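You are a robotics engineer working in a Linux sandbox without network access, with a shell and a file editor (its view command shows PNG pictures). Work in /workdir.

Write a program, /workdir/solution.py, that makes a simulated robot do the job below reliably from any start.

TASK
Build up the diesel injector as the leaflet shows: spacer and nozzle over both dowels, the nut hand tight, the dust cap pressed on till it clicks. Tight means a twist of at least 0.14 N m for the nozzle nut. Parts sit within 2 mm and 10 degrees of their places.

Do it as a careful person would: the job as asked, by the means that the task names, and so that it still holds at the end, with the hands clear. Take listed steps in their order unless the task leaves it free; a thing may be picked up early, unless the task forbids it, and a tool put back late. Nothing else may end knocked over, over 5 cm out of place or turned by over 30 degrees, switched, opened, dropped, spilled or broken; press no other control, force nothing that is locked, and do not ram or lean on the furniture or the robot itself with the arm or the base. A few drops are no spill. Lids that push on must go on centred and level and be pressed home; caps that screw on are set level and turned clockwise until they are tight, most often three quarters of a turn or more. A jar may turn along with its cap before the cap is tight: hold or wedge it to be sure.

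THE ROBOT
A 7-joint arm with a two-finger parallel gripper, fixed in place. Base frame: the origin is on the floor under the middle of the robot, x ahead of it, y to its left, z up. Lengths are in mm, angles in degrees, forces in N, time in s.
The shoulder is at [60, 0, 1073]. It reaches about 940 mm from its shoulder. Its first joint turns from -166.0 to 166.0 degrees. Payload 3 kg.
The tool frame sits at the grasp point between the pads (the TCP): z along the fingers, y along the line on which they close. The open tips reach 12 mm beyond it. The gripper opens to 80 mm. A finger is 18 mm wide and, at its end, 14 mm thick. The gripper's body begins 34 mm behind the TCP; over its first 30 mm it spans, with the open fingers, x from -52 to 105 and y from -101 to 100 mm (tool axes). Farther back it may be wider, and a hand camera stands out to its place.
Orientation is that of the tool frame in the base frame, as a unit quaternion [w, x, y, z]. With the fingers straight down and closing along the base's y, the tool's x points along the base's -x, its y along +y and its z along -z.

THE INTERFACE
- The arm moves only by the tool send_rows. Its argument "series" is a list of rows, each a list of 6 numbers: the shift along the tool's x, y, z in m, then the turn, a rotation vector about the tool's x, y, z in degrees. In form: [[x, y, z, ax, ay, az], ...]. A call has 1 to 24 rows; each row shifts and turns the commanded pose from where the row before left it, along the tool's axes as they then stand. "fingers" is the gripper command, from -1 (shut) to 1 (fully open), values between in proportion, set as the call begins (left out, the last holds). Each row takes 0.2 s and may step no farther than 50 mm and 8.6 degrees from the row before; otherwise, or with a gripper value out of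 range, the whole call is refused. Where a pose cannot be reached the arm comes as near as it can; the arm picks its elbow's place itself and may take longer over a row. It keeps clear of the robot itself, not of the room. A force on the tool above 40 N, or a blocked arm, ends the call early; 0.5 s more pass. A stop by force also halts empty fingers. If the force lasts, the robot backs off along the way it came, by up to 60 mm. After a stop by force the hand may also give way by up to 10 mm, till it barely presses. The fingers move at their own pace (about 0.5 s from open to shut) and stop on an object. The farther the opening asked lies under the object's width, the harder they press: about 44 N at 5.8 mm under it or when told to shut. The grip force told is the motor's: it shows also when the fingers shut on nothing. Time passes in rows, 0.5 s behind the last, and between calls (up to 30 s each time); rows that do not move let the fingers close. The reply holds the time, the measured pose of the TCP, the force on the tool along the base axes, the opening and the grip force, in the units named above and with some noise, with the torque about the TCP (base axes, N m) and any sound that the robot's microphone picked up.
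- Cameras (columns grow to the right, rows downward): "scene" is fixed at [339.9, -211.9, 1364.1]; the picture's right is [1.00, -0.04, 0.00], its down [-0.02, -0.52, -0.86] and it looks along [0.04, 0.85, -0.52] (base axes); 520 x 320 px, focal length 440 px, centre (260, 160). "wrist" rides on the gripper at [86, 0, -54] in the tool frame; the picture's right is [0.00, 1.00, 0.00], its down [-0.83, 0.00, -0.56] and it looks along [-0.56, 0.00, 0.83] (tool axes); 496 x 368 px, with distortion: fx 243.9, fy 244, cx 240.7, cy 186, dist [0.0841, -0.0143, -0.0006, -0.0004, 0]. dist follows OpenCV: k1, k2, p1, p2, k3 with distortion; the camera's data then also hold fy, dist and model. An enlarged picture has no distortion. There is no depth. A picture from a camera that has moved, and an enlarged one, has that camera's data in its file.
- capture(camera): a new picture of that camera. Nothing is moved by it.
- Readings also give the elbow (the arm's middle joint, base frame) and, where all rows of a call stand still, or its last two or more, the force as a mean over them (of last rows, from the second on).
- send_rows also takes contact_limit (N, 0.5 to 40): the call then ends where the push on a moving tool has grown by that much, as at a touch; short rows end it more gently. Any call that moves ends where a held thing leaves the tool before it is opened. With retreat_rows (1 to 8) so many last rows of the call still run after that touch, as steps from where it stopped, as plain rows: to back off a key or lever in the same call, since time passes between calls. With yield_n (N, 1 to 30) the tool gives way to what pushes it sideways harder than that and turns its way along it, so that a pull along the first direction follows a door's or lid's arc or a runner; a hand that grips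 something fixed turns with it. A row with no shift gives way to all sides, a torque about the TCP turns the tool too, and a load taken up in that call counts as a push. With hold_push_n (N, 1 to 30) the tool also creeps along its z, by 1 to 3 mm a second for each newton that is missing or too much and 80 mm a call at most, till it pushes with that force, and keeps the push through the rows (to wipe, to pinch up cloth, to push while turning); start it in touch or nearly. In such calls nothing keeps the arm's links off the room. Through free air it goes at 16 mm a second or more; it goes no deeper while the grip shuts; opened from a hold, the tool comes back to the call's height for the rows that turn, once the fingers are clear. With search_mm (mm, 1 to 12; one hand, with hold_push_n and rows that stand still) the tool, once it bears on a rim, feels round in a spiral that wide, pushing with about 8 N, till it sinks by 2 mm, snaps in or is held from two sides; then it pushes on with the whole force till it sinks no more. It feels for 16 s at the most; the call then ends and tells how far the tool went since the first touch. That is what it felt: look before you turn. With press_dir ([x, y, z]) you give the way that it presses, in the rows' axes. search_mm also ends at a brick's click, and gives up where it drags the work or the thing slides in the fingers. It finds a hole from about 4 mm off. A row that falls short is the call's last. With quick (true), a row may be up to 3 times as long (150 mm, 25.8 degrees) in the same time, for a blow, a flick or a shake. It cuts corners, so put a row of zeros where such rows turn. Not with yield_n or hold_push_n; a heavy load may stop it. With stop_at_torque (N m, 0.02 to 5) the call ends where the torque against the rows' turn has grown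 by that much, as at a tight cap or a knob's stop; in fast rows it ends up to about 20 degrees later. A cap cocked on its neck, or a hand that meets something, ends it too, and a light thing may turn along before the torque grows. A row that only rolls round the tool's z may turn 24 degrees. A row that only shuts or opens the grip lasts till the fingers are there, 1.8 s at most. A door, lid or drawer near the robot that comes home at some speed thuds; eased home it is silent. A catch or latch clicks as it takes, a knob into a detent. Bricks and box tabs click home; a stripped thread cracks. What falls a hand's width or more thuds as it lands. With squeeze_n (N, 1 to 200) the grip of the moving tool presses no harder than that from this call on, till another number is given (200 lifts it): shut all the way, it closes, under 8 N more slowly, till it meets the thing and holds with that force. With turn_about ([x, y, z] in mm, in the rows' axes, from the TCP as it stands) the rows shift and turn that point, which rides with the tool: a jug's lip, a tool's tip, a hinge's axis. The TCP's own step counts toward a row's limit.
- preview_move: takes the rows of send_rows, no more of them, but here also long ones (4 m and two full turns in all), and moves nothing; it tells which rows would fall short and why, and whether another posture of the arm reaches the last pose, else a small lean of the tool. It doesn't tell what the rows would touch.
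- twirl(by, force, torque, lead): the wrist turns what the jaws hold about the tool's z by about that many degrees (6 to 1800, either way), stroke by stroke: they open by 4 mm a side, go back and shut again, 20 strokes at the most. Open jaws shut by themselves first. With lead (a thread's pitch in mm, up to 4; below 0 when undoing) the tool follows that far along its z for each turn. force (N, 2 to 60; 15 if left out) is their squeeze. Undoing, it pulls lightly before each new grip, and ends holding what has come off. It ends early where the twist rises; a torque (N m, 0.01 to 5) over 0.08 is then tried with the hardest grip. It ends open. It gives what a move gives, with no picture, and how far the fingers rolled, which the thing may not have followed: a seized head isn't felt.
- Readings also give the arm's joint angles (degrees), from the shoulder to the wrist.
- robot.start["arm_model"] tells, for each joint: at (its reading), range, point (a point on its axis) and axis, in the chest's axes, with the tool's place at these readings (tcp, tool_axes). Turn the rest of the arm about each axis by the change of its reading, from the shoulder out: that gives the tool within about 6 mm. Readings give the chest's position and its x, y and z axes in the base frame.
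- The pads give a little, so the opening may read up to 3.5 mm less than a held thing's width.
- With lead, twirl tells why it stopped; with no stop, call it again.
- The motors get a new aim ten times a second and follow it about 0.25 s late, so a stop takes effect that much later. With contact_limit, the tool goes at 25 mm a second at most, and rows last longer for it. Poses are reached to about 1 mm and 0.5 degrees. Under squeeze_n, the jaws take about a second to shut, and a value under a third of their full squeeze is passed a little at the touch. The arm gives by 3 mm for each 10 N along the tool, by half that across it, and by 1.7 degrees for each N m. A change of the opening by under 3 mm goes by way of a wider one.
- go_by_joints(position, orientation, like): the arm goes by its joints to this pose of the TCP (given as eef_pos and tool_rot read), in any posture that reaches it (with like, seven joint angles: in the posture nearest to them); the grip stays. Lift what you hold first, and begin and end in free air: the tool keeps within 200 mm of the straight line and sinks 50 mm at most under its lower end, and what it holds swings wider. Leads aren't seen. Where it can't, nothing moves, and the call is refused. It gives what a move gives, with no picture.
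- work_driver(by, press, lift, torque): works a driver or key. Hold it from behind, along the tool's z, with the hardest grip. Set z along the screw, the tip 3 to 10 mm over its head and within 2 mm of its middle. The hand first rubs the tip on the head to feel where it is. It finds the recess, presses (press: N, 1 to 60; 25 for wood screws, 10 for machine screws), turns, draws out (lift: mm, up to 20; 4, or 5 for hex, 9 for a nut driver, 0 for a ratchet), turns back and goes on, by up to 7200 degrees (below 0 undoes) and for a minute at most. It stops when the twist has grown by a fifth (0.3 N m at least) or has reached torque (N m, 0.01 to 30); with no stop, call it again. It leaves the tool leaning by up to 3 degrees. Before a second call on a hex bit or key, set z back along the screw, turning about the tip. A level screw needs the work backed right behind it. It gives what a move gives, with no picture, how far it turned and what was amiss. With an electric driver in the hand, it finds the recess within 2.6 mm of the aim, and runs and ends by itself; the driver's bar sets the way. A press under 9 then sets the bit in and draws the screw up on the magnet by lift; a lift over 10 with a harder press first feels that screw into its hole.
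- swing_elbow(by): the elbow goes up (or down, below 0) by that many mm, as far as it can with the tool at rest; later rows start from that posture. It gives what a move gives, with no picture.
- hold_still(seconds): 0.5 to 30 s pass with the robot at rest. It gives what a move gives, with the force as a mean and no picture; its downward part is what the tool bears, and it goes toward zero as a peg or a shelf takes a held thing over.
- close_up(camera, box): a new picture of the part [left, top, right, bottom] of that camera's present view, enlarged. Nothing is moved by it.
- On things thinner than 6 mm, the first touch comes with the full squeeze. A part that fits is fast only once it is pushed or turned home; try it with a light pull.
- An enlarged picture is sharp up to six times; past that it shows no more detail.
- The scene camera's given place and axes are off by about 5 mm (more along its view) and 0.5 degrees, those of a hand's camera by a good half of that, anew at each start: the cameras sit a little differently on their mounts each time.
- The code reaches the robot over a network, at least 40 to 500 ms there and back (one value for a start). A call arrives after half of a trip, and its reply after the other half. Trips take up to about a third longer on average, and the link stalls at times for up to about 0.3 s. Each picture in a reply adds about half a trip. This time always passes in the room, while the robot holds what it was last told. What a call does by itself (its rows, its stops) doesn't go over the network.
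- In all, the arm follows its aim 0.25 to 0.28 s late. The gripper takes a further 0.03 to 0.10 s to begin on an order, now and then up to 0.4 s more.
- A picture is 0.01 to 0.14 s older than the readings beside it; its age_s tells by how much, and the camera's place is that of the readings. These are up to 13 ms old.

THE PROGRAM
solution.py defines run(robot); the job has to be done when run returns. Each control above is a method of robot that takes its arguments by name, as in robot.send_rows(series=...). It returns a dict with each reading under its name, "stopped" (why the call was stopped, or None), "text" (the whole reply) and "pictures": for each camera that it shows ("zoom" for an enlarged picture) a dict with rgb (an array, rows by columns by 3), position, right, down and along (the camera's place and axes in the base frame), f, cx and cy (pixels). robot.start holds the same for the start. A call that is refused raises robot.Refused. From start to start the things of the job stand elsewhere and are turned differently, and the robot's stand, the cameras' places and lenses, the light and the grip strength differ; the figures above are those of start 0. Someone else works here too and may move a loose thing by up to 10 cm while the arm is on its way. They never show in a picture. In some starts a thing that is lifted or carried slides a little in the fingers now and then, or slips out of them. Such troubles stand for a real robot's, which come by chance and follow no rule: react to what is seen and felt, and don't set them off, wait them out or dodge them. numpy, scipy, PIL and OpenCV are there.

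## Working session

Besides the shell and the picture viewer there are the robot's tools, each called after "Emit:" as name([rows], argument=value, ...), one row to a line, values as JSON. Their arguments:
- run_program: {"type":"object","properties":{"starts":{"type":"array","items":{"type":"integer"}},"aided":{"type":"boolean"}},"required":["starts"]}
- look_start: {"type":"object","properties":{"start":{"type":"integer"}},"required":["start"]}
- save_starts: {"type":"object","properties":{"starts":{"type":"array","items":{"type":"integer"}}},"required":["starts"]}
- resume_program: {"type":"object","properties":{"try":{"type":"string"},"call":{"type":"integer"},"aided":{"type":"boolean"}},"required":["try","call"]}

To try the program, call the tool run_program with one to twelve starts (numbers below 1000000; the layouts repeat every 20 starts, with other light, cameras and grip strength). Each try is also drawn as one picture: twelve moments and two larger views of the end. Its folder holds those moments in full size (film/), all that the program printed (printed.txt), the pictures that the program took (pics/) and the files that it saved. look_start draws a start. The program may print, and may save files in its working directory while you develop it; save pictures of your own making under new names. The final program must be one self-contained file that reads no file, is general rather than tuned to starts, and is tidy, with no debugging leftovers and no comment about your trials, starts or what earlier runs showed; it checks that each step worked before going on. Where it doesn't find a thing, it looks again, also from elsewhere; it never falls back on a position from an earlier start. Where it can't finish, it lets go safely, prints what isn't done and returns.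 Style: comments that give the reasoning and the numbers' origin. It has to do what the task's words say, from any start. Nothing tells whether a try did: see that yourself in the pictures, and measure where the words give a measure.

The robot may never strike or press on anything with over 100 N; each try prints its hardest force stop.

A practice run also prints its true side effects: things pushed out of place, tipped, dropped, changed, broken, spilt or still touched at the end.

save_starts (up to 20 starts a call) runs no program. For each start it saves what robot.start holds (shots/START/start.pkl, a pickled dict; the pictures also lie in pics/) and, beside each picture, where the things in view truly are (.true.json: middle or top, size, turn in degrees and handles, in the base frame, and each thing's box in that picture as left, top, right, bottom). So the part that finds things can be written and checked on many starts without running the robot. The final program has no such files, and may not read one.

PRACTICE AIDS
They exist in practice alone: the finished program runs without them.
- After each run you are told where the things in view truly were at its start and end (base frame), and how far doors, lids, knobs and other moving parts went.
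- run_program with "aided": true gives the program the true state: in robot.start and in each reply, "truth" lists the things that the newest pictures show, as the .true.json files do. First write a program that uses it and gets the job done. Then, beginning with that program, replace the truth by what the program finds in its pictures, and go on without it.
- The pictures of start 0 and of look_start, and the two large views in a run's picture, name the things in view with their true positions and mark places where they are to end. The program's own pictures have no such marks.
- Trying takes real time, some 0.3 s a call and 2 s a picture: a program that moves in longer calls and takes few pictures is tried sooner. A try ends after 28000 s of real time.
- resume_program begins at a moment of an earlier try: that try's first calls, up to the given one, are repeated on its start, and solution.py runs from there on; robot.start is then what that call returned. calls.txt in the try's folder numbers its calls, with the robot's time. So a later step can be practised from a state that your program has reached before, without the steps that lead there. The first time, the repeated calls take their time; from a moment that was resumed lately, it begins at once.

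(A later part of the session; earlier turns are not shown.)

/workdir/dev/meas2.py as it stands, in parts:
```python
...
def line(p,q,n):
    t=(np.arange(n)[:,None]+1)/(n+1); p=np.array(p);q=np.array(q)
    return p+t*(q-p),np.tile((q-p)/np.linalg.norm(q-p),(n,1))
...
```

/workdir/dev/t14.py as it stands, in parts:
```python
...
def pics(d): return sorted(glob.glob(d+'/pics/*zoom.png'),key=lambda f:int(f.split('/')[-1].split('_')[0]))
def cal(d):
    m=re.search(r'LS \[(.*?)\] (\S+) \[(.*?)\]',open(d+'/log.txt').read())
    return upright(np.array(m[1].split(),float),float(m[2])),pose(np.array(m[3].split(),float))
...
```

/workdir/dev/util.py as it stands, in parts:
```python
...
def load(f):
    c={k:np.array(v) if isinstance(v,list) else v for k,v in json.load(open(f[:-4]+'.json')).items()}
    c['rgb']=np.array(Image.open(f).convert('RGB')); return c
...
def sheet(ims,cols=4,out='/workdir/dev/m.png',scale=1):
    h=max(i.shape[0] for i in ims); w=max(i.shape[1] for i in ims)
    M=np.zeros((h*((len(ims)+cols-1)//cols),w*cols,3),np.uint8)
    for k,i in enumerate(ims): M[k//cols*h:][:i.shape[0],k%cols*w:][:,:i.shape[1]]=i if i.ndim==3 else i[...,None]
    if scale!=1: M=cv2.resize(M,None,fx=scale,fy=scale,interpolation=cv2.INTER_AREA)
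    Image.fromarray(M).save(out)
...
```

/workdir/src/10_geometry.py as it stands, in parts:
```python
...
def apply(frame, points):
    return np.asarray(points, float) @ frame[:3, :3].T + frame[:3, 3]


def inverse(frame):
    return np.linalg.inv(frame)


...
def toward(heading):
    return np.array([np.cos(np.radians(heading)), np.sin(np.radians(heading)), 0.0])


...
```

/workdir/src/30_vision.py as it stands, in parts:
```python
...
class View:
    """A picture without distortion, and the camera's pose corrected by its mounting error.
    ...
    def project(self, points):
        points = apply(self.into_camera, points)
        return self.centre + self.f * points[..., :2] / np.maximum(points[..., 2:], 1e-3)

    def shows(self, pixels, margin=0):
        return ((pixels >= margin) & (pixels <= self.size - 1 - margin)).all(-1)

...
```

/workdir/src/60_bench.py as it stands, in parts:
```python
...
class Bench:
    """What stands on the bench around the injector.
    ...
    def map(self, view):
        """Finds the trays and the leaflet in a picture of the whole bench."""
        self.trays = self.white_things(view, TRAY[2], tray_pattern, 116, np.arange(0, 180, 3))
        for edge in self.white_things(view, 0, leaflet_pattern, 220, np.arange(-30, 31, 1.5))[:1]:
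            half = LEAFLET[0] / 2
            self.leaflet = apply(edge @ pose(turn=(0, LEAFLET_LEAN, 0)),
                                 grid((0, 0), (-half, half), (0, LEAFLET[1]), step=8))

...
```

```bash
cd /workdir && cat src/70_job.py; cat dev/drop.py dev/log.py dev/brief.sh dev/show.sh dev/g.py
```

```text
# ---------------------------------------------------------------- the job

IN_HAND = (3, 1, 3, 1, 4, 4)        # a fit's freedom in the tool's axes: the pads fix y and roll
ON_AXIS = (0.15, 0.15, 2, 0.5, 0.5, 5)      # that of a part that is down on the injector
CAUGHT = (1, 1, 2, 3, 3, 5)                 # and of one that has caught on the way
TOUCH = 6.0                         # N; well above the noise, and harmless to everything here
PUSH = 10.0                         # N; enough for a chamfer to shift the hand by 1 mm
# From these places in the bench's frame, and headings, the hand camera looks the bench over.
VIEWPOINTS = (-140, 0, 180), (-110, 190, 160), (-110, -190, 200), (-30, 280, 190), (-30, -280, 170)
VIEWPOINT_HEIGHT = 360.0
NUT_PITCH = 1.5
NUT_TORQUE = 0.25                   # N m; 0.14 is asked for, and the reading is good to about 0.03
# Where a part that has caught on an edge is aimed next; the chamfers take in about 1 mm.
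NUDGES = (0, 0), (0, 0), (0.7, 0), (-0.7, 0), (0, 0.7), (0, -0.7)


def opening_for(part):
    return part.width + 12


def grips(part, place):
    """The tool poses that take a part as it rests, each with a penalty for what makes it worse."""
    yaw, ways = yaw_of(place), []
    if lies(place):
        # To stand it up the hand must turn by 90 degrees: the wrist starts over the top end.
        point, top = apply(place, part.handle * UP), bearing(place[:3, 2])
        ways = [(point, top + 180 * (lean > 0), lean, (50 - abs(lean)) / 5)
                for lean in (-30, -20, -10, -1, 1, 10, 20, 30, 40, 47)]
    elif tilt_of(place) > 90:
        # Upside down, it is first laid on its side.
        ways = [(middle_of(part, place), yaw + turn, lean, (50 - abs(lean)) / 5)
                for turn in range(30, 360, 60) for lean in (-30, 25, 35, 47)]
    else:
        for turn in range(30, 360, 60) if part is NUT_PART else range(0, 360, 10):
            # The fingers hide the nozzle's holes, unless one is in front or they hold it high up.
            hidden = part is NOZZLE_PART and abs(wrap(turn, 180)) > 25
            point = place[:3, 3] + (part.grip + 6 * hidden) * UP
            ways += [(point, yaw + turn, lean, abs(lean) / 2 + 5 * hidden)
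                     for lean in (0, -12, 12, 24)]
    floor = apply(place, part.shape.points)[:, 2].min()
    return [(tips_over(hand_down(point, heading, lean), floor), penalty)
            for point, heading, lean, penalty in ways]


def tips_over(tool, floor):
    """The tool pose, raised if need be to keep the fingertips 1.2 above the floor."""
    lowest = apply(tool, [(side * FINGER_HALF, 0, FINGERTIP) for side in (-1, 1)])[:, 2].min()
    return moved(tool, max(0, floor + 1.2 - lowest) * UP)


class Job:
    def __init__(self, arm, body):
        self.arm = arm
        self.body = body
        self.bench = Bench(body)
        self.todo = list(PARTS)
        self.held = None        # the pose of the held part in the tool's frame
        self.misses = []        # the grips that came to nothing

    # ------------------------------------------------------------ getting about

    def route(self, target):
        """Up, across and down, no higher than it takes to clear everything by 15."""
        start = self.arm.aim
        hanging = max(0, length(self.held[:3, 3]) - FINGERTIP) if self.arm.holding else 0
        lowest = max(self.bench.height + 100, min(max(start[2, 3], target[2, 3]), self.bench.height + 220))
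        for height in lowest + np.array([0, 30, 70, 120]):
            up, over = (moved(end, max(0, height - end[2, 3]) * UP) for end in (start, target))
            way = [up] + way_round(up, over)
            samples = [moved(a, share * (b - a)[:3, 3]) @ pose(turn=share * turn_of(inverse(a) @ b))
                       for a, b in zip(way, way[1:]) for share in np.linspace(0, 1, 24)]
            if self.bench.clearances(samples, FULL_OPENING).min() > 15 + hanging:
                break
        return way + [target]

    def travel(self, target):
        """Goes to target over everything; returns whether it got there with what it held."""
        arm, had = self.arm, self.arm.holding
        for point in self.route(target):
            if length((point - arm.aim)[:3, 3]) > 0.5 or angle_between(point, arm.aim) > 0.3:
                if not arm.move(point) or arm.holding != had:
                    return False
        return True

    def choose(self, options, part):
        """The best tool pose in reach among (pose, penalty), or None. Room comes first."""
        tools, penalties = zip(*options)
        room = self.bench.clearances(tools, opening_for(part), but=part)
        merit = 5 * np.minimum(room, 4) + np.minimum(room, 14) - penalties
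        for k, tool in enumerate(tools):
            merit[k] -= self.arm.strain(tool) + 10 * sum(
                length((tool - miss)[:3, 3]) < 15 and angle_between(tool, miss) < 15
                for miss in self.misses)
        for k in np.argsort(-merit)[:16]:
            if room[k] > -4 and self.arm.reaches(self.route(tools[k])):
                log("choose", round(room[k], 1), round(merit[k], 1), "wrist", round(wrist_turn(tools[k])), "lean", round(180 - tilt_of(tools[k])), "rank", list(np.argsort(-merit)).index(k))
                return tools[k]
        log("choose: none", room.max(), merit.max())
        return None

    # ------------------------------------------------------------ finding loose parts

    def places_to_look(self):
        """Where the parts were last seen, and then whatever might be one."""
        yield from [middle_of(part, place) for part, place in self.bench.loose.items()]
        # Four tiles, enlarged twice, cover the part of the view that is free of the fingers.
        spots = [spot for left in (0, 0.48) for top in (0, 0.16)
                 for spot in self.bench.spots(self.arm.enlarge(left, top, left + 0.52, top + 0.52))]
        yield from [point for _, point in sorted(spots, key=lambda spot: -spot[0])[:80]]

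    def look_over(self, viewpoint, seen):
        """Looks the bench over from one place and adds to seen till no part is missing."""
        arm, bench, done = self.arm, self.bench, []
        x, y, heading = viewpoint
        if not self.travel(bench.frame @ hand_down((x, y, VIEWPOINT_HEIGHT), heading)):
            return
        if viewpoint is VIEWPOINTS[0]:
            bench.map(arm.enlarge(0, 0, 1, 1))
        for point in self.places_to_look():
            if any(length((point - other)[:2]) < 20 for other in done):
                continue
            view = arm.look(point, 90)
            missing = [part for part in self.todo if part not in assign(seen)]
            found = identify(bench, view, point, 22, self.todo, missing)
            seen += found
            done += [view.on_plane(view.project(middle_of(part, place)), point[2])
                     for _, part, place in found] or [point]
            if len(assign(seen)) == len(self.todo):
                return

    def survey(self):
        """Finds the loose parts anew, from as many places as it takes."""
        seen, first = [], len(self.misses) // 2
        self.arm.set_fingers(FULL_OPENING)      # out of the way of the leaflet's front edge
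        for k in range(len(VIEWPOINTS)):
            self.look_over(VIEWPOINTS[(first + k) % len(VIEWPOINTS)], seen)
            if len(assign(seen)) == len(self.todo):
                break
        self.bench.loose = assign(seen)
        log("survey", self.arm.state["time_s"], k, [(p.name, middle_of(p, q).round().tolist(), round(tilt_of(q))) for p, q in self.bench.loose.items()])

    # ------------------------------------------------------------ taking and putting down

    def pick(self, part, planned):
        """Goes for a loose part with about the planned grip; returns whether it has it."""
        arm, shape, place = self.arm, part.shape, self.bench.loose[part]

        def grip():
            return min((tool for tool, _ in grips(part, place)),
                       key=lambda tool: angle_between(tool, planned))

        arm.set_fingers(opening_for(part))
        if not self.travel(moved(planned, 55 * UP)):
            return False
        # Someone may have moved it meanwhile; then the room around it has to be checked anew.
        before = middle_of(part, place)
        above = arm.look(before, 60 + shape.height)
        found = identify(self.bench, above, before, 12, self.todo, [part])
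        log("above", [(round(s, 2), p.name, middle_of(p, q) - before) for s, p, q in found])
        if not found or found[0].part is not part:
            return False
        place = found[0].place
        if length((grip() - planned)[:3, 3]) > 12 or angle_between(grip(), planned) > 31:
            return False
        if not arm.settle(moved(grip(), 12 * UP), 1, contact_limit=TOUCH):
            return False
        # A second look from lower down fixes its height, and shows that it is still there.
        near = arm.look(middle_of(part, place), 30 + shape.height)
        score, seen = locate(shape, near, [place], 6, freedom(place))
        log("near", round(score, 2), (seen - place)[:3, 3])
        if score < SEEN or length((seen - place)[:3, 3]) > 3:
            return False
        place = fit(shape, [above, near], seen, freedom(place))
        return self.close_on(place, grip())

    def close_on(self, place, grip):
        """Comes down the last bit and grips; returns whether the part is between the fingers."""
        arm = self.arm
        arm.move(grip, step=4, contact_limit=TOUCH)
        if arm.pose[2, 3] > grip[2, 3] + 2.5:
            return False
        arm.set_fingers(0)
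        self.held = inverse(arm.pose) @ place
        log("grip", arm.opening, self.held[:3, 3], "at", place[:3, 3], round(yaw_of(place), 1), round(tilt_of(place)))
        return arm.holding

    def look_at_held(self, part):
        """Measures anew how the part sits between the fingers; returns whether it was seen."""
        arm, shape = self.arm, part.shape
        if not arm.holding:
            return False
        axes, expected = arm.pose[:3, :3], arm.pose @ self.held
        view = arm.look(middle_of(part, expected), 30 + 1.2 * shape.height)
        score, place = locate(shape, view, [expected], 1.5, IN_HAND, axes)
        log("held at first", round(score, 2))
        if score < CLEAR:      # it may have slid or tipped between the pads
            guesses = [guess for tip in range(-24, 25, 6)
                       for guess in depths_of(arm.pose @ pose(turn=(0, tip, 0)) @ self.held, view, 12)]
            better, other = locate(shape, view, guesses, 12, IN_HAND, axes, slack=0.6, tries=4)
            place = other if better > score else place
        score, place = locate_turn(shape, view, place, IN_HAND, axes)
        log("held", round(score, 2), (inverse(arm.pose) @ place)[:3, 3], turn_of(inverse(arm.pose) @ place @ inverse(self.held)))
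        if score > THERE:
            self.held = inverse(arm.pose) @ place
        return score > THERE

    def free_spot(self, part):
        """A place on the bare bench with room around it, near the hand and in easy reach."""
        bench = self.bench
        spots = apply(bench.frame, grid((-140, 60), (-330, 330), (0, 0), step=20))
        spots = spots[[bench.floor(spot) == bench.height for spot in spots]]
        room = KDTree(bench.obstacles(part)[:, :2]).query(spots[:, :2])[0]
        return spots[np.argmax(np.minimum(room, 80) - length(spots - self.arm.aim[:3, 3]) / 20
                               - np.abs(length(spots[:, :2]) - 560) / 20)]

    def put_down(self, part):
        """Sets the held part down where there is room: upright if the hand can, else lying."""
        arm, floor, spot = self.arm, self.bench.height, self.free_spot(part)
        options = []
        for heading, lean in product(range(0, 360, 30), range(-40, 51, 5)):
            place = hand_down(spot, heading, lean) @ self.held
            place = lowered(part.shape, moved(place, spot - middle_of(part, place)), floor)
            # Each part falls back on its foot from a tilt of up to 30 degrees.
            tilt = tilt_of(place)
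            penalty = tilt / 3 if tilt < 22 else 25 + abs(tilt - 90) / 3
            options.append((tips_over(place @ inverse(self.held), floor), penalty + abs(lean) / 20))
        tool = self.choose(options, part)
        if tool is not None and self.travel(moved(tool, 25 * UP)):
            log("put down", tool[:3, 3], tilt_of(tool @ self.held))
            arm.move(moved(tool, -1 * UP), step=4, contact_limit=3)
            self.bench.loose[part] = arm.pose @ self.held
            self.let_go(part)
        elif arm.holding:
            raise Stuck(f"there is no way to put the {part.name} down")

    def let_go(self, part):
        self.arm.set_fingers(max(opening_for(part), self.arm.opening))
        self.arm.shift(55 * UP)

    def fetch(self, part):
        """Takes a part from the bench; returns whether the fingers now hold it upright."""
        self.survey()
        if part not in self.bench.loose:
            raise Stuck(f"the {part.name} was not found")
        grip = self.choose(grips(part, self.bench.loose[part]), part)
        if grip is None:
            raise Stuck(f"the fingers can't get at the {part.name}")
        if not self.pick(part, grip):
            self.misses.append(grip)
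            return False
        del self.bench.loose[part]
        if tilt_of(self.arm.pose @ self.held) > 30:
            self.put_down(part)
        return self.arm.holding

    # ------------------------------------------------------------ at the injector

    def on_injector(self, part):
        """The pose of the part if it is on the injector's axis, at whatever height; else None."""
        arm, shape, home = self.arm, part.shape, part.home
        for turn in 0, 50:
            heading = bearing(arm.aim[:3, 1]) + 90 - turn * np.sign(wrist_turn(arm.aim) - 45)
            arm.swing(hand_down(self.body[:3, 3] + (max(home + shape.height, 48) + 30) * UP, heading))
            for top, spread in (home + 8, ON_AXIS), (self.bench.built, CAUGHT):
                view = arm.look(self.body[:3, 3] + (home + top + shape.height) / 2 * UP,
                                35 + 1.2 * shape.height + top - home)
                guesses = [guess for height in np.arange(home, max(top, home + 8) + 1, 2)
                           for guess in turns_of(shape, moved(self.body, height * UP), 20)]
                _, place = locate(shape, view, guesses, 1.5, spread)
                score, place = locate_turn(shape, view, place, spread)
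                log("on injector", part.name, round(score, 2), (place - self.body)[:3, 3], round(tilt_of(place), 1), round(wrap(yaw_of(place) - yaw_of(self.body), shape.period or 1), 1))
                if score > THERE and length((place - self.body)[:2, 3]) < 4:
                    return place
        return None

    def grip_on_injector(self, part, place):
        """Goes over the part on the injector and returns the tool pose that takes it."""
        arm = self.arm
        place = moved(place, (self.body - place)[:3, 3] * [1, 1, 0])
        grip, _ = min(grips(part, place), key=lambda way: way[1] + arm.strain(way[0]))
        arm.swing(moved(grip, (arm.aim - grip)[2, 3] * UP))
        arm.settle(moved(grip, 2 * UP), 0.4, contact_limit=TOUCH)
        return grip

    def seated(self, part):
        """The tool poses that put the held part on its seat: two over the dowels, else any."""
        step = 180 if part.shape.period == 180 else 2
        return [moved(self.body, part.seat * UP, (0, 0, turn)) @ inverse(self.held)
                for turn in range(0, 360, step)]

    def line_up(self, part):
        """The tool pose that seats the part as it is now held, or None if it isn't seen.

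        It is measured in the posture in which it goes on: the arm's own errors vary with that.
        """
        arm = self.arm
        for _ in range(3):
            if not self.look_at_held(part):
                return None
            target = min(self.seated(part), key=lambda tool: angle_between(tool, arm.aim))
            if length((target - arm.aim)[:2, 3]) + angle_between(target, arm.aim) / 4 < 3:
                break
            arm.move(moved(target, (self.bench.built - part.seat + 12) * UP))
        return target

    def slide_on(self, part):
        """Carries the held part over and lowers it onto its seat; returns whether it is there."""
        arm = self.arm
        target = min(self.seated(part),
                     key=lambda tool: arm.strain(tool) + angle_between(tool, arm.aim) / 200)
        # With 22 to spare it clears the injector even if it has slid down in the fingers.
        if not self.travel(moved(target, (self.bench.built - part.seat + 22) * UP)):
            return False
        for x, y in NUDGES:
            target = self.line_up(part)
            if target is None:
                return False
            if arm.settle(moved(target, (x, y, part.entry - part.seat + 3)), 0.3, contact_limit=TOUCH):
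                log("settled", (arm.pose - arm.aim)[:3, 3])
                arm.move(moved(target, (x, y, -5)), step=2, contact_limit=PUSH)
                log("down", (arm.pose - target)[:3, 3], arm.force)
            self.look_at_held(part)
            if not arm.holding:
                return False
            height = (arm.pose @ self.held - self.body)[2, 3] - part.seat
            log("height", round(height, 2))
            if height < (2.5 if part is NUT_PART else 1.2):
                return True
            arm.shift((self.bench.built - part.seat + 12 - height) * UP)
        return False

    def screw_down(self, nut):
        """Turns the nut clockwise; returns whether the twist rose to the torque."""
        arm = self.arm
        # 2 higher than for carrying, the fingertips stay off the skirt while they follow it down.
        self.grip_on_injector(NUT_PART, nut)
        for _ in range(3):      # the thread is four turns long
            arm.call("twirl", by=1080, force=20, torque=NUT_TORQUE, lead=NUT_PITCH)
            log("twirl", arm.state["time_s"], arm.pose[:3, 3], arm.state["stopped"])
            if arm.state["stopped"]:
                break
        return "torque asked for" in arm.state["text"]

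    def press_cap(self):
        """Pushes the held cap down till it clicks, with 30 N at the most; returns whether it did."""
        arm, start = self.arm, self.arm.aim
        for _ in range(12):
            if arm.clicked or arm.force[2] > 30:
                break
            arm.shift(-1.5 * UP)
            log("press", (arm.pose - start)[:3, 3], arm.force)
        arm.move(moved(start, 1 * UP))
        return arm.clicked

    def finish(self, part):
        """Brings a part that is on the injector home; returns False if it isn't on it."""
        arm = self.arm
        fast = part in (SPACER_PART, NOZZLE_PART)       # these two only have to be all the way down
        for _ in range(6):
            if part is CAP_PART:
                fast = self.press_cap() if arm.holding else arm.clicked
            self.let_go(part)
            place = self.on_injector(part)
            if place is None:
                return False
            height = (place - self.body)[2, 3]
            if fast and height < part.home + 1.5:
                return True
            if part is NUT_PART and height < part.seat + 2.5:
                fast = self.screw_down(place)
            elif self.close_on(place, self.grip_on_injector(part, place)):
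                if not self.slide_on(part) and arm.holding:
                    self.put_down(part)
                    return False
        raise Stuck(f"the {part.name} is on the injector but not home")

    def mount(self, part):
        """Finds a part and puts it on the injector, starting afresh when something goes wrong."""
        arm, self.misses = self.arm, []
        for _ in range(16):
            if self.fetch(part):
                arm.clicked = False
                if not self.slide_on(part) and arm.holding:
                    self.put_down(part)
                # If it left the fingers over the injector, it may have dropped onto it.
                elif length((arm.pose - self.body)[:2, 3]) < 25 and self.finish(part):
                    return
        raise Stuck(f"the {part.name} could not be put on")

    def do(self):
        while self.todo:
            part = self.todo[0]
            self.mount(part)
            log("DONE", part.name, self.arm.state["time_s"])
            self.bench.built = max(self.bench.built, part.home + part.shape.height)
            self.todo.remove(part)

    def withdraw(self):
        """Puts down what the fingers still hold and takes the hand clear of everything."""
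        arm = self.arm
        if arm.holding:     # no free place could be reached, so it goes straight down till it rests
            arm.shift((self.bench.height + FINGERTIP - arm.aim[2, 3]) * UP, step=5, contact_limit=3)
            self.let_go(self.todo[0])
        arm.shift(max(0, self.bench.height + 280 - arm.aim[2, 3]) * UP)


def run(robot):
    arm, job = Arm(robot), None
    try:
        job = Job(arm, find_body(arm))
        job.do()
    except (Stuck, robot.Refused) as reason:
        names = ", ".join(part.name for part in (job.todo if job else PARTS))
        print(f"Stopped: {reason}. Not done: {names}.")
    if job:
        job.withdraw()

# development only: each part is let fall once, to exercise the recovery
_slide_on=Job.slide_on; _dropped=[]
def _slide(self,part):
    if part in _dropped: return _slide_on(self,part)
    _dropped.append(part); arm=self.arm
    rng=np.random.default_rng(int(arm.state["time_s"]*10))
    spot=self.free_spot(part)
    self.travel(hand_down(spot+rng.uniform(70,120)*UP,bearing(spot)+180+rng.uniform(-60,120),0)@pose(turn=(rng.uniform(-25,25),rng.choice([-1,1])*rng.uniform(25,45),0)))
    arm.set_fingers(60); log("DROPPED",part.name,arm.pose[:3,3])
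    return False
Job.slide_on=_slide


np.set_printoptions(suppress=True, precision=2, linewidth=250, legacy="1.25")
_LOG = open("log.txt", "w")
def log(*a):
    print(*a, file=_LOG, flush=True)
#!/bin/bash
/workdir/dev/show.sh $1 ${2:-150} | grep -vE '^LS|^DONE|^twirl|^  > twirl|snap|^height -?0\.[0-9]|^held [1-9]|^held 0\.[7-9]|^on injector [a-z ]*(0\.[89]|1\.)|^  off 3' | sed -e "s/'//g" -e 's/\.0,/,/g' -e 's/\.0\]/]/g' -e 's/  */ /g' -e 's/ rank 0//'
#!/bin/bash
# brief log of a run
for d in $(ls -d /workdir/runs/$1_start* | sort -t t -k4 -n); do echo "== $d"; grep -vE '^  id|^held at first|^settled|^press|^down|changed by as much|^near [1-9]' $d/log.txt | sed -e 's/array//g' -e 's/; the commanded pose is now the measured one//' | cut -c1-${2:-170}; done
import sys,numpy as np,cv2
from PIL import Image
out,cols,*fs=sys.argv[1:]; cols=int(cols)
ims=[]
for f in fs:
    im=(255*(np.array(Image.open(f).convert('RGB'))/255.)**.6).astype(np.uint8)
    cv2.putText(im,'/'.join(f.split('/')[-3::2])[:-9],(3,14),0,.5,(255,255,0),1,cv2.LINE_AA); ims.append(im)
h=max(i.shape[0] for i in ims); w=max(i.shape[1] for i in ims)
M=np.zeros((h*((len(ims)+cols-1)//cols),w*cols,3),np.uint8)
for k,i in enumerate(ims): M[k//cols*h:][:i.shape[0],k%cols*w:][:,:i.shape[1]]=i
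Image.fromarray(M).save(out)
```

```bash
cd /workdir && ls runs | tr '\n' ' ' && dev/brief.sh 020 170 | head -230
```

```text
002_start1 003_start0 004_start0 005_start0 006_start0 007_start0 008_start0 009_start0 010_start0 011_start0 012_start0 012_start1 012_start2 012_start3 012_start4 012_start5 012_start6 012_start7 012_start8 012_start9 013_start2 013_start6 013_start7 014_start0 015_start0 015_start1 015_start2 015_start3 015_start4 015_start5 015_start6 015_start7 015_start8 015_start9 016_start10 016_start11 016_start12 016_start13 016_start14 016_start15 016_start16 016_start17 016_start18 016_start19 017_start0 017_start1 017_start2 017_start3 018_start0 018_start3 019_start15 019_start16 019_start17 019_start3 019_start4 019_start8 020_start5 020_start6 020_start7 020_start9 == /workdir/runs/020_start5
survey 40.8 0 [(spacer, [687, 123, 745], 0), (nozzle, [764, 75, 759], 0), (nut, [742, 132, 763], 0), (dust cap, [769, -44, 754], 0)]
choose 3.3 19.6 wrist 28 lean 0
above [(1.37, spacer, ([ 1.97, 2.9 , -0.62])), (0.8, nozzle, ([ 1.84, 2.82, 12.39]))]
grip 17.0 [ 0.13 0.88 13.52] at [688.44 125.56 740.39] 147.9 0
DROPPED spacer [516. 90. 811.]
survey 78.8 0 [(spacer, [457, 147, 745], 0), (nozzle, [763, 75, 759], 0), (nut, [742, 132, 763], 0), (dust cap, [769, -44, 754], 0)]
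choose 28.6 34.0 wrist 44 lean 0
above [(1.44, spacer, ([1.5 , 2.36, 0.09])), (0.83, nozzle, ([ 1.44, 2.25, 13.04]))]
grip 17.5 [ 0.26 0.55 14.36] at [458.34 148.66 741.24] 171.6 0
survey 127.4 0 [(nozzle, [764, 75, 759], 0), (nut, [742, 132, 763], 0), (dust cap, [769, -44, 754], 0)]
choose 5.5 20.1 wrist 2 lean 0
above [(1.46, nozzle, ([1.36, 2.41, 0.42]))]
grip 7.7 [-0.28 -0.32 33.23] at [765.44 77.56 740.27] -63.1 0
DROPPED nozzle [515.1 88.3 846. ]
survey 160.1 0 [(nozzle, [525, 148, 748], 103), (nut, [742, 132, 763], 0), (dust cap, [769, -44, 754], 0)]
choose 4.6 20.4 wrist 63 lean 30
above [(1.26, nozzle, ([1.47, 2.73, 0.01]))]
grip 7.1 [20.61 0.58 17.14] at [523.79 132.36 752.2 ] -151.4 102
choose 14.5 7.4 wrist 50 lean 15
put down [518.2 94.21 760.64] 87.46515124084453
survey 197.3 0 [(nozzle, [516, 88, 747], 103), (nut, [742, 132, 763], 0), (dust cap, [769, -44, 754], 0)]
choose 13.2 29.2 wrist 49 lean 30
above [(1.26, nozzle, ([ 1.61, 2.77, -0.08]))]
grip 7.2 [20. -0.16 17.21] at [507.89 74.73 751.64] 155.5 102
choose 15.1 7.3 wrist 50 lean 15
put down [517.38 94.02 760.89] 87.26823452416436
survey 232.1 0 [(nozzle, [514, 86, 747], 103), (nut, [742, 132, 762], 0), (dust cap, [769, -44, 754], 0)]
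choose 14.5 29.9 wrist 50 lean 30
above [(1.26, nozzle, ([1.68, 2.61, 0.04]))]
grip 7.0 [20.44 0.86 17.86] at [506.04 72.57 751.74] 170.8 102
choose 14.0 7.4 wrist 50 lean 15
survey 262.0 0 [(nozzle, [555, 121, 748], 103), (nut, [742, 132, 763], 0), (dust cap, [769, -44, 754], 0)]
choose -0.2 -11.1 wrist 21 lean 1
above [(1.23, nozzle, ([1.5 , 2.52, 0.01]))]
grip 7.3 [25.81 -0.62 2.39] at [540.86 113.36 752.22] 152.4 102
choose 15.6 8.0 wrist 50 lean 10
survey 291.4 0 [(nozzle, [587, 144, 759], 0), (nut, [742, 132, 763], 0), (dust cap, [769, -44, 754], 0)]
choose 10.2 24.9 wrist 73 lean 0
above [(1.33, nozzle, ([ 1.66, 2.6 , -0.27]))]
grip 7.7 [-0.09 -0.65 32.43] at [588.8 146.02 740.67] 146.4 0
survey 321.2 0 [(nozzle, [558, 145, 759], 0), (nut, [742, 132, 763], 0), (dust cap, [769, -44, 754], 0)]
choose 8.6 28.4 wrist 74 lean 0
above [(1.28, nozzle, ([ 1.5 , 2.64, -0.29]))]
grip 7.7 [-0.19 -0.07 25.73] at [559.37 147.32 740.57] 108.9 0
survey 383.2 0 [(nut, [742, 132, 763], 0), (dust cap, [769, -44, 754], 0)]
choose 8.6 28.2 wrist -3 lean 0
above [(1.24, nut, ([1.95, 2.97, 0.49]))]
grip 24.4 [ 0.37 -1.11 31.05] at [744.51 135.24 740.15] 38.9 0
DROPPED nut [515.9 89. 826.5]
survey 418.9 0 [(nut, [484, 97, 754], 91), (dust cap, [769, -44, 754], 0)]
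choose 14.0 31.5 wrist 87 lean 40
above []
survey 443.8 0 [(nut, [484, 97, 754], 91), (dust cap, [769, -44, 754], 0)]
choose 22.3 27.6 wrist 87 lean 20
above [(0.99, nut, ([1.47, 2.01, 1.12]))]
grip 26.5 [27.84 0.08 12.72] at [489.19 77.25 754.75] -169.5 91
choose 14.9 7.8 wrist 49 lean 20
put down [519.03 96.55 756.38] 90.6019570587222
survey 484.0 0 [(nut, [514, 87, 754], 91), (dust cap, [769, -44, 754], 0)]
choose 13.8 29.8 wrist 49 lean 30
above [(1.07, nut, ([1.63, 2.37, 0.43]))]
grip 26.3 [25.1 0.68 17.29] at [504.41 70.21 754.84] -34.0 91
choose 13.6 24.7 wrist 50 lean 40
put down [515.58 89.49 774.53] 20.674205357640826
survey 521.7 0 [(nut, [510, 79, 764], 0), (dust cap, [769, -44, 754], 0)]
choose 21.6 33.8 wrist 68 lean 0
above [(1.17, nut, ([ 1.45, 1.94, -0.82]))]
grip 23.9 [-0.69 -0.55 32.72] at [511.68 80.68 740.78] 47.8 0
survey 684.1 0 [(dust cap, [769, -44, 754], 0)]
choose 10.1 23.8 wrist 13 lean 12
above [(1.39, dust cap, ([ 1.33, 2.24, -0.1 ]))]
grip 20.8 [ 4.25 0.22 17.01] at [770.98 -41.3 740.57] 0.0 0
DROPPED dust cap [514.5 -52.5 818. ]
survey 713.1 0 [(dust cap, [582, -65, 752], 91)]
choose 5.0 23.2 wrist 172 lean 47
 off 5 [ -0.58 1.35 117.63]
survey 736.6 0 [(dust cap, [582, -65, 752], 91)]
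choose 7.4 20.9 wrist -8 lean 20
above [(1.35, dust cap, ([ 1.21, 2.32, -1.2 ]))]
grip 19.8 [-16.43 -1.39 9.98] at [595.84 -65.79 750.92] 3.2 90
choose 15.9 23.7 wrist 126 lean 50
 > send_rows 761.6 None thud [-0.7, 0.2, -0.4] 19.7
 > send_rows 762.8 stopped in row 3: the held thing left the tool thud, thud [-0.2, 0.2, 0] 0.2
survey 855.9 4 []
== /workdir/runs/020_start6
survey 49.5 0 [(spacer, [316, 563, 749], 0), (nozzle, [385, 584, 758], 0), (nut, [361, 333, 763], 0), (dust cap, [438, 319, 754], 0)]
choose 4.5 23.9 wrist -15 lean 0
above [(1.22, spacer, ([-0.28, 0.7 , -0.1 ]))]
grip 16.9 [-0.11 1.57 13.85] at [315.39 563.19 744.05] 135.2 0
DROPPED spacer [109.9 549.4 840.7]
survey 92.1 0 [(spacer, [215, 600, 745], 0), (nozzle, [385, 584, 759], 0), (nut, [361, 333, 763], 0), (dust cap, [438, 319, 754], 0)]
choose 19.8 34.0 wrist 49 lean 0
above [(1.38, spacer, ([-0.42, 0.34, 0.14]))]
grip 17.1 [-0.25 -0.72 14.32] at [214.32 600.26 739.98] 128.3 0
survey 156.1 0 [(nozzle, [385, 584, 758], 0), (nut, [361, 333, 763], 0), (dust cap, [438, 319, 754], 0)]
choose 16.0 33.7 wrist 77 lean 0
above [(1.37, nozzle, ([-0.9 , 0.69, 0.34]))]
grip 7.7 [-0.13 -0.48 27.86] at [384.56 584.62 740.04] 153.4 0
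DROPPED nozzle [383.1 583.5 859.6]
survey 195.6 0 [(nozzle, [407, 605, 747], 102), (nut, [361, 333, 763], 0), (dust cap, [438, 319, 754], 0)]
choose -0.7 -14.4 wrist -13 lean 1
above [(1.14, nozzle, ([-0.59, 0.82, 0.24]))]
grip 7.7 [25.74 -0.31 1.16] at [392.81 593.37 751.63] 139.4 102
choose 28.7 8.1 wrist 41 lean 10
put down [106.57 555.7 755.14] 90.96014296642444
survey 247.3 0 [(nozzle, [106, 550, 747], 102), (nut, [361, 333, 763], 0), (dust cap, [438, 319, 754], 0)]
choose 21.3 32.0 wrist 41 lean 40
above [(1.12, nozzle, ([-0.61, 0.04, -0.35]))]
grip 7.2 [15.65 -0.55 23.07] at [114.64 534.51 751.43] -102.6 101
choose 10.5 21.4 wrist 42 lean 40
put down [114.31 541.73 771.3 ] 21.144018735348887
survey 293.2 0 [(nozzle, [114, 540, 758], 0), (nut, [361, 333, 763], 0), (dust cap, [438, 319, 754], 0)]
choose 34.2 33.3 wrist -21 lean 0
above [(1.42, nozzle, ([ 0.16, -0.42, 0.79]))]
grip 7.7 [ 1.05 0.33 27.51] at [113.75 539.51 740.49] 36.9 0
survey 348.1 0 [(nut, [361, 333, 763], 0), (dust cap, [438, 319, 754], 0)]
choose 18.6 33.7 wrist 16 lean 0
above [(1.19, nut, ([ 0.47, 0.77, -0.56]))]
grip 24.0 [ 1.04 -0.55 32.72] at [361.59 333.67 740.17] 26.9 0
 > send_rows 371.9 stopped in row 4: the held thing left the tool None [0.1, -0.5, -0.4] 0.0
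DROPPED nut [363.9 335.2 911.7]
survey 378.8 0 [(nut, [367, 332, 763], 0), (dust cap, [438, 319, 754], 0)]
choose 18.6 33.8 wrist 22 lean 0
above [(1.19, nut, ([ 0.37, 0.39, -0.38]))]
grip 23.8 [ 1.3 0.49 32.2 ] at [367.05 332.58 740.7 ] 32.8 0
survey 566.5 0 [(dust cap, [438, 319, 754], 0)]
choose 17.1 33.7 wrist 74 lean 0
above [(1.41, dust cap, ([ 0.39, 0.79, -0.14]))]
grip 19.8 [ 1.06 1.21 17.11] at [438.41 319.71 740.69] 0.0 0
 > send_rows 592.6 stopped in row 9: the held thing left the tool thud [0, 0.7, 0.5] 0.1
DROPPED dust cap [408.3 309.2 868.4]
survey 663.7 2 [(dust cap, [446, 409, 763], 91)]
choose -1.7 -14.8 wrist 93 lean 30
above [(1.32, dust cap, ([-0.32, 0.57, -0.3 ]))]
survey 763.0 2 [(dust cap, [446, 409, 763], 91)]
choose -2.2 -16.6 wrist -87 lean 40
above [(0.82, dust cap, ([ 1.05, -1.13, -1.03]))]
survey 814.4 1 [(dust cap, [445, 409, 763], 91)]
choose -1.8 -25.2 wrist 93 lean 30
above [(1.31, dust cap, ([-0.15, 0.38, -0.37]))]
survey 870.9 1 [(dust cap, [446, 409, 763], 91)]
choose -2.5 -28.3 wrist -87 lean 40
above []
survey 892.6 0 [(dust cap, [446, 409, 763], 91)]
choose -1.8 -35.3 wrist 93 lean 30
above [(1.31, dust cap, ([-0.26, 0.57, -0.39]))]
survey 916.3 0 [(dust cap, [446, 409, 763], 91)]
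choose -2.4 -37.8 wrist -87 lean 40
above [(0.86, dust cap, ([ 0.99, -1.07, -0.37]))]
survey 959.7 1 [(dust cap, [445, 409, 763], 91)]
choose -1.8 -45.2 wrist 93 lean 30 rank 1
above [(1.31, dust cap, ([-0.12, 0.73, -0.18]))]
survey 1011.8 1 [(dust cap, [446, 409, 763], 91)]
choose -2.6 -48.9 wrist -87 lean 40 rank 1
above [(0.87, dust cap, ([ 1.34, -1.97, -3.17]))]
survey 1030.6 0 [(dust cap, [446, 409, 763], 91)]
choose -1.6 -54.3 wrist 93 lean 30 rank 1
above [(1.32, dust cap, ([-0.31, 0.51, -0.45]))]
survey 1058.0 0 [(dust cap, [446, 409, 763], 91)]
choose -2.7 -59.7 wrist -87 lean 40 rank 1
above []
survey 1142.8 2 [(dust cap, [445, 409, 763], 91)]
choose -1.9 -66.1 wrist 93 lean 30 rank 1
above [(1.33, dust cap, ([-0.13, 0.27, -0.35]))]
survey 1244.2 2 [(dust cap, [446, 409, 763], 91)]
choose -2.6 -69.1 wrist -87 lean 40 rank 1
above []
survey 1294.3 1 [(dust cap, [446, 409, 763], 91)]
choose -1.9 -76.0 wrist 93 lean 30 rank 1
above [(1.32, dust cap, ([-0.09, 0.38, -0.31]))]
survey 1354.3 1 [(dust cap, [446, 409, 763], 91)]
choose -2.5 -78.5 wrist -87 lean 40 rank 1
above []
survey 1376.0 0 [(dust cap, [446, 409, 763], 91)]
choose -1.8 -85.0 wrist 93 lean 30 rank 1
above [(1.32, dust cap, ([-0.22, 0.42, -0.26]))]
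== /workdir/runs/020_start7
survey 41.5 0 [(spacer, [205, 688, 745], 0), (nozzle, [458, 604, 758], 0), (nut, [340, 444, 763], 0), (dust cap, [405, 401, 753], 0)]
choose 23.1 34.0 wrist 47 lean 0
above [(1.41, spacer, ([ 0.45, -2.42, -0. ]))]
grip 17.1 [-2.17 -1.11 14.5 ] at [205.23 685.32 739.99] 70.3 0
DROPPED spacer [117.4 612.6 828.1]
survey 238.5 4 [(nozzle, [456, 603, 758], 0), (nut, [340, 444, 762], 0), (dust cap, [405, 401, 753], 0)]
== /workdir/runs/020_start9
survey 40.1 0 [(spacer, [515, 548, 745], 0), (nozzle, [267, 477, 759], 0), (nut, [321, 528, 763], 0), (dust cap, [589, 284, 753], 0)]
choose 13.1 32.7 wrist 83 lean 0
above [(1.37, spacer, ([ 0.39, 0.5 , -0.32]))]
grip 17.2 [-0.42 -0.09 14.72] at [516.45 547.93 740.58] -40.0 0
DROPPED spacer [363.8 432. 840.1]
survey 85.0 0 [(spacer, [470, 366, 749], 91), (nozzle, [267, 478, 759], 0), (nut, [321, 528, 763], 0), (dust cap, [590, 284, 753], 0)]
choose: none -7.795768811760013 -53.34919296475134
```

```bash
cd /workdir && cat dev/util.py dev/t14.py; ls runs/020_start6 runs/020_start6/film; ls runs/020_start6/pics | wc -l; cat runs/020_start6/printed.txt
```

```text
import sys,json,glob,pickle,os,re
from PIL import Image
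for f in sorted(glob.glob('/workdir/src/[1-8]*.py')): exec(compile(open(f).read(),f,'exec'))
np.set_printoptions(suppress=True,precision=2,linewidth=160)
def load(f):
    c={k:np.array(v) if isinstance(v,list) else v for k,v in json.load(open(f[:-4]+'.json')).items()}
    c['rgb']=np.array(Image.open(f).convert('RGB')); return c
def overlay(view,shape,place,txt='',im=None,col=(0,255,0)):
    if im is None: im=(255*(view.rgb/255.)**.7).astype(np.uint8)
    for u in view.outline(view.edges(shape,place),place)[0]:
        if abs(u).max()<2000: cv2.circle(im,(int(u[0]*16),int(u[1]*16)),12,col,-1,cv2.LINE_AA,4)
    cv2.putText(im,txt,(3,14),0,.5,(255,255,0),1,cv2.LINE_AA); return im
def sheet(ims,cols=4,out='/workdir/dev/m.png',scale=1):
    h=max(i.shape[0] for i in ims); w=max(i.shape[1] for i in ims)
    M=np.zeros((h*((len(ims)+cols-1)//cols),w*cols,3),np.uint8)
    for k,i in enumerate(ims): M[k//cols*h:][:i.shape[0],k%cols*w:][:,:i.shape[1]]=i if i.ndim==3 else i[...,None]
    if scale!=1: M=cv2.resize(M,None,fx=scale,fy=scale,interpolation=cv2.INTER_AREA)
    Image.fromarray(M).save(out)
def log(*a): print(*a)
exec(open('/workdir/dev/util.py').read())
def pics(d): return sorted(glob.glob(d+'/pics/*zoom.png'),key=lambda f:int(f.split('/')[-1].split('_')[0]))
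def cal(d):
    m=re.search(r'LS \[(.*?)\] (\S+) \[(.*?)\]',open(d+'/log.txt').read())
    return upright(np.array(m[1].split(),float),float(m[2])),pose(np.array(m[3].split(),float))
def near(d,pt,fmin=0,fmax=1e9,after=0):
    body,E=cal(d); out=[]
    for f in pics(d):
        c=json.load(open(f[:-4]+'.json'))
        if not fmin<c['f']<fmax or int(f.split('/')[-1].split('_')[0])<after: continue
        v=View(load(f),E); u=v.project(np.array(pt,float))
        if v.shows(u,8):
            im=(255*(v.rgb/255.)**.7).astype(np.uint8); cv2.circle(im,tuple(map(int,u)),int(25*v.f/length(v.eye-pt)),(0,255,0),1); cv2.putText(im,f[9:-9],(3,14),0,.5,(255,255,0),1,cv2.LINE_AA); out.append(im)
    return out
if __name__=='__main__':
    a=near('runs/020_start7',(79,618,745),after=60); b=near('runs/020_start9',(470,367,749),fmin=900,after=60); c=near('runs/020_start6',(446,410,762),fmin=500,after=480)
    print(len(a),len(b),len(c)); sheet(a[:3]+b[-1:]+c[-8:-3],3)
runs/020_start6:
calls.txt
film
film.png
log.txt
pics
printed.txt
solution.py

runs/020_start6/film:
00_0s.png
01_40s.png
02_91s.png
03_133s.png
04_190s.png
05_300s.png
06_416s.png
07_721s.png
08_846s.png
09_989s.png
10_1219s.png
11_1397s.png
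952
Stopped: the dust cap could not be put on. Not done: dust cap.
```

```bash
cd /workdir && grep -v '^  id' runs/020_start6/log.txt | sed -n '/survey 663/,/survey 870/p' | cut -c1-220; grep -n '' runs/020_start6/calls.txt | awk -F' ' '{print}' | sed -n '1,3p'; awk '$0 ~ /66[0-9]\.|67[0-9]\.|68[0-9]\./' runs/020_start6/calls.txt | cut -c1-200 | head -40
```

```text
survey 663.7 2 [('dust cap', [446.0, 409.0, 763.0], 91)]
choose -1.7 -14.8 wrist 93 lean 30 rank 0
  off 3 [-4.12  0.09 -3.17]
  off 3 [ 0.48 -2.71  2.33]
above [(1.32, 'dust cap', array([-0.32,  0.57, -0.3 ]))]
near 1.3 [-0.15  0.19  0.02]
  > send_rows 689.0 stopped in row 3: the force on the tool changed by as much as was asked; the commanded pose now lies on the row's line, as far along as the tool got None [1.1, -0.2, 1.3] 34.5
  off 3 [ 2.19 -3.76 -0.67]
  off 3 [-3.36  5.21  1.93]
  off 3 [3.56 0.37 1.13]
survey 763.0 2 [('dust cap', [446.0, 409.0, 763.0], 91)]
choose -2.2 -16.6 wrist -87 lean 40 rank 0
  off 3 [-0.28 -2.74 -2.97]
above [(0.82, 'dust cap', array([ 1.05, -1.13, -1.03]))]
  off 3 [-1.18  2.96  0.93]
  off 3 [-1.24 -2.85 -4.17]
survey 814.4 1 [('dust cap', [445.0, 409.0, 763.0], 91)]
choose -1.8 -25.2 wrist 93 lean 30 rank 0
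  off 3 [ 3.1  -0.04  3.53]
above [(1.31, 'dust cap', array([-0.15,  0.38, -0.37]))]
near 1.3 [-0.17  0.2   0.05]
  > send_rows 832.9 stopped in row 3: the force on the tool changed by as much as was asked; the commanded pose now lies on the row's line, as far along as the tool got None [0.3, 0.4, -0.2] 34.0
  off 3 [-3.84 -1.95  0.13]
survey 870.9 1 [('dust cap', [446.0, 409.0, 763.0], 91)]
1:1 2.0 s send_rows
2:2 3.2 s send_rows
3:3 4.2 s send_rows
404 662.7 s send_rows
405 663.7 s send_rows
406 664.1 s close_up
407 664.6 s close_up
408 665.2 s close_up
409 665.8 s close_up
410 666.4 s close_up
411 667.5 s close_up
412 668.8 s close_up
413 670.0 s close_up
414 671.0 s preview_move
415 672.5 s send_rows
416 675.3 s send_rows
417 676.4 s send_rows
418 678.0 s send_rows
419 679.0 s send_rows
420 680.1 s send_rows
421 680.4 s close_up
422 683.8 s send_rows
423 684.8 s send_rows
424 685.8 s send_rows
425 686.9 s send_rows
426 687.2 s close_up
427 689.0 s send_rows
```

View /workdir/runs/020_start6/film.png

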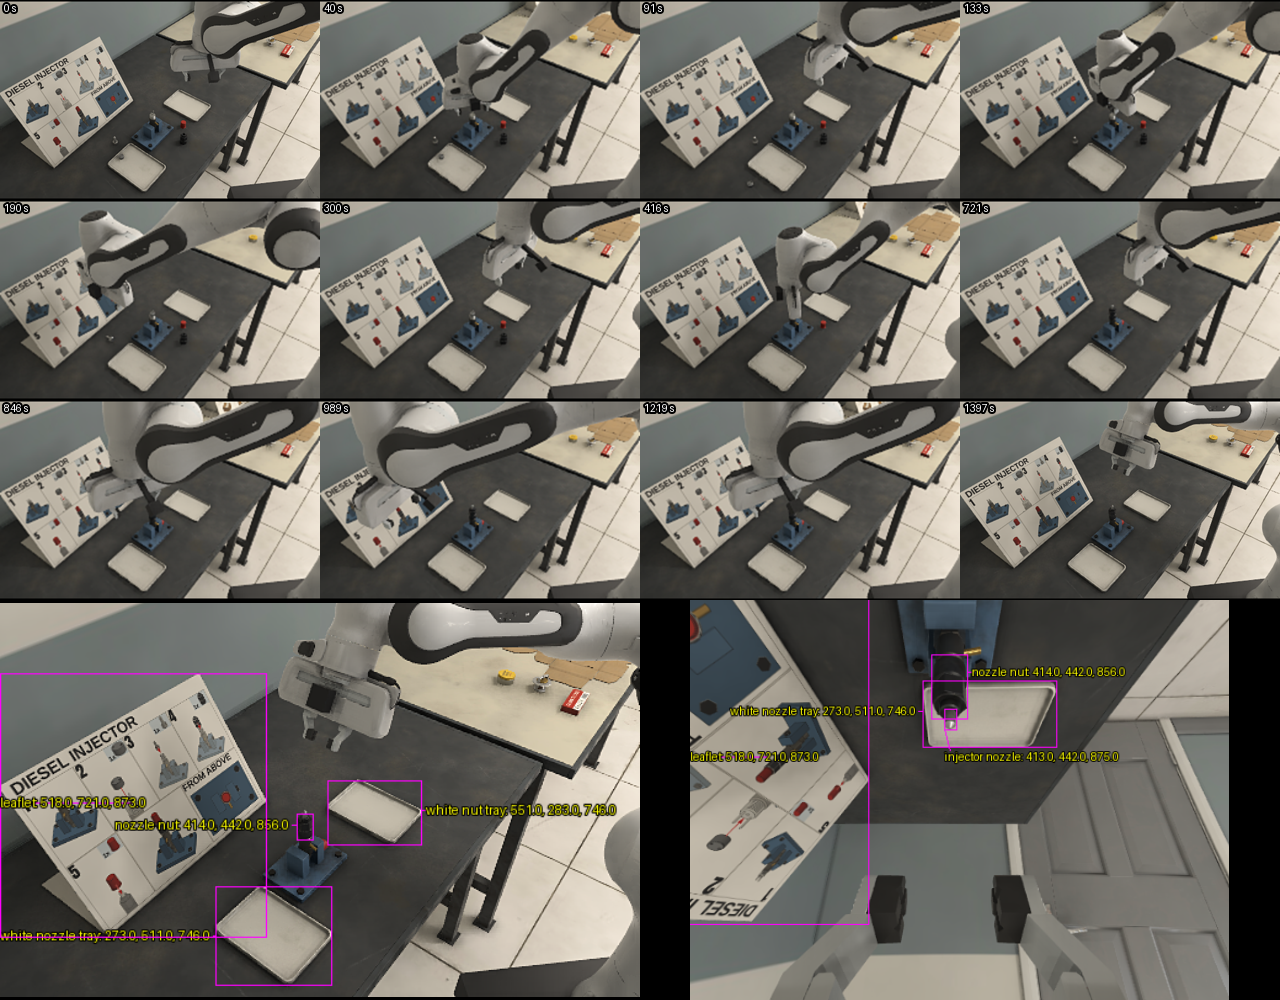

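```bash
cd /workdir && cat > dev/t15.py <<'EOF'
exec(open('/workdir/dev/t14.py').read().split("if __name__")[0])
d=sys.argv[1]; body,E=cal(d); B=Bench(body)
def box(x0,x1,y0,y1,z0,z1):
    c=np.array(list(product((x0,x1),(y0,y1),(z0,z1))),float)
    return [(a,b) for a,b in combinations(c,2) if (a!=b).sum()==1]
L=box(-50,50,-70,70,0,12)+box(-20,20,-32,32,12,66)
for sx,sy in product((-1,1),(-1,1)):
    for z in (12,17):
        c=[np.array([sx*38,sy*58,z])+7*toward(a) for a in range(0,361,30)]; L+=list(zip(c,c[1:]))
ims=[]
for f in pics(d):
    c=json.load(open(f[:-4]+'.json'))
    if not float(sys.argv[2])<c['f']<float(sys.argv[3]): continue
    v=View(load(f),E)
    if v.shows(v.project(apply(B.frame,[(0,0,12),(0,45,12),(0,-45,12)])),8).all():
        im=cv2.resize((255*(v.rgb/255.)**.6).astype(np.uint8),None,fx=1.3,fy=1.3)
        for a,b in L:
            u=(v.project(apply(B.frame,[a,b]))+.5)*1.3-.5; cv2.line(im,tuple(map(int,u[0]*16)),tuple(map(int,u[1]*16)),(0,255,0),1,cv2.LINE_AA,4)
        cv2.putText(im,f.split('/')[-1][:-9]+' f%d '%c['f']+str(apply(inverse(B.frame),v.eye).round()),(3,14),0,.5,(255,255,0),1,cv2.LINE_AA); ims.append(im)
print(len(ims)); k=np.linspace(0,len(ims)-1,6).astype(int); sheet([ims[i] for i in k],3)
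EOF
python3 dev/t15.py runs/020_start6 300 2000
```

```text
112
```

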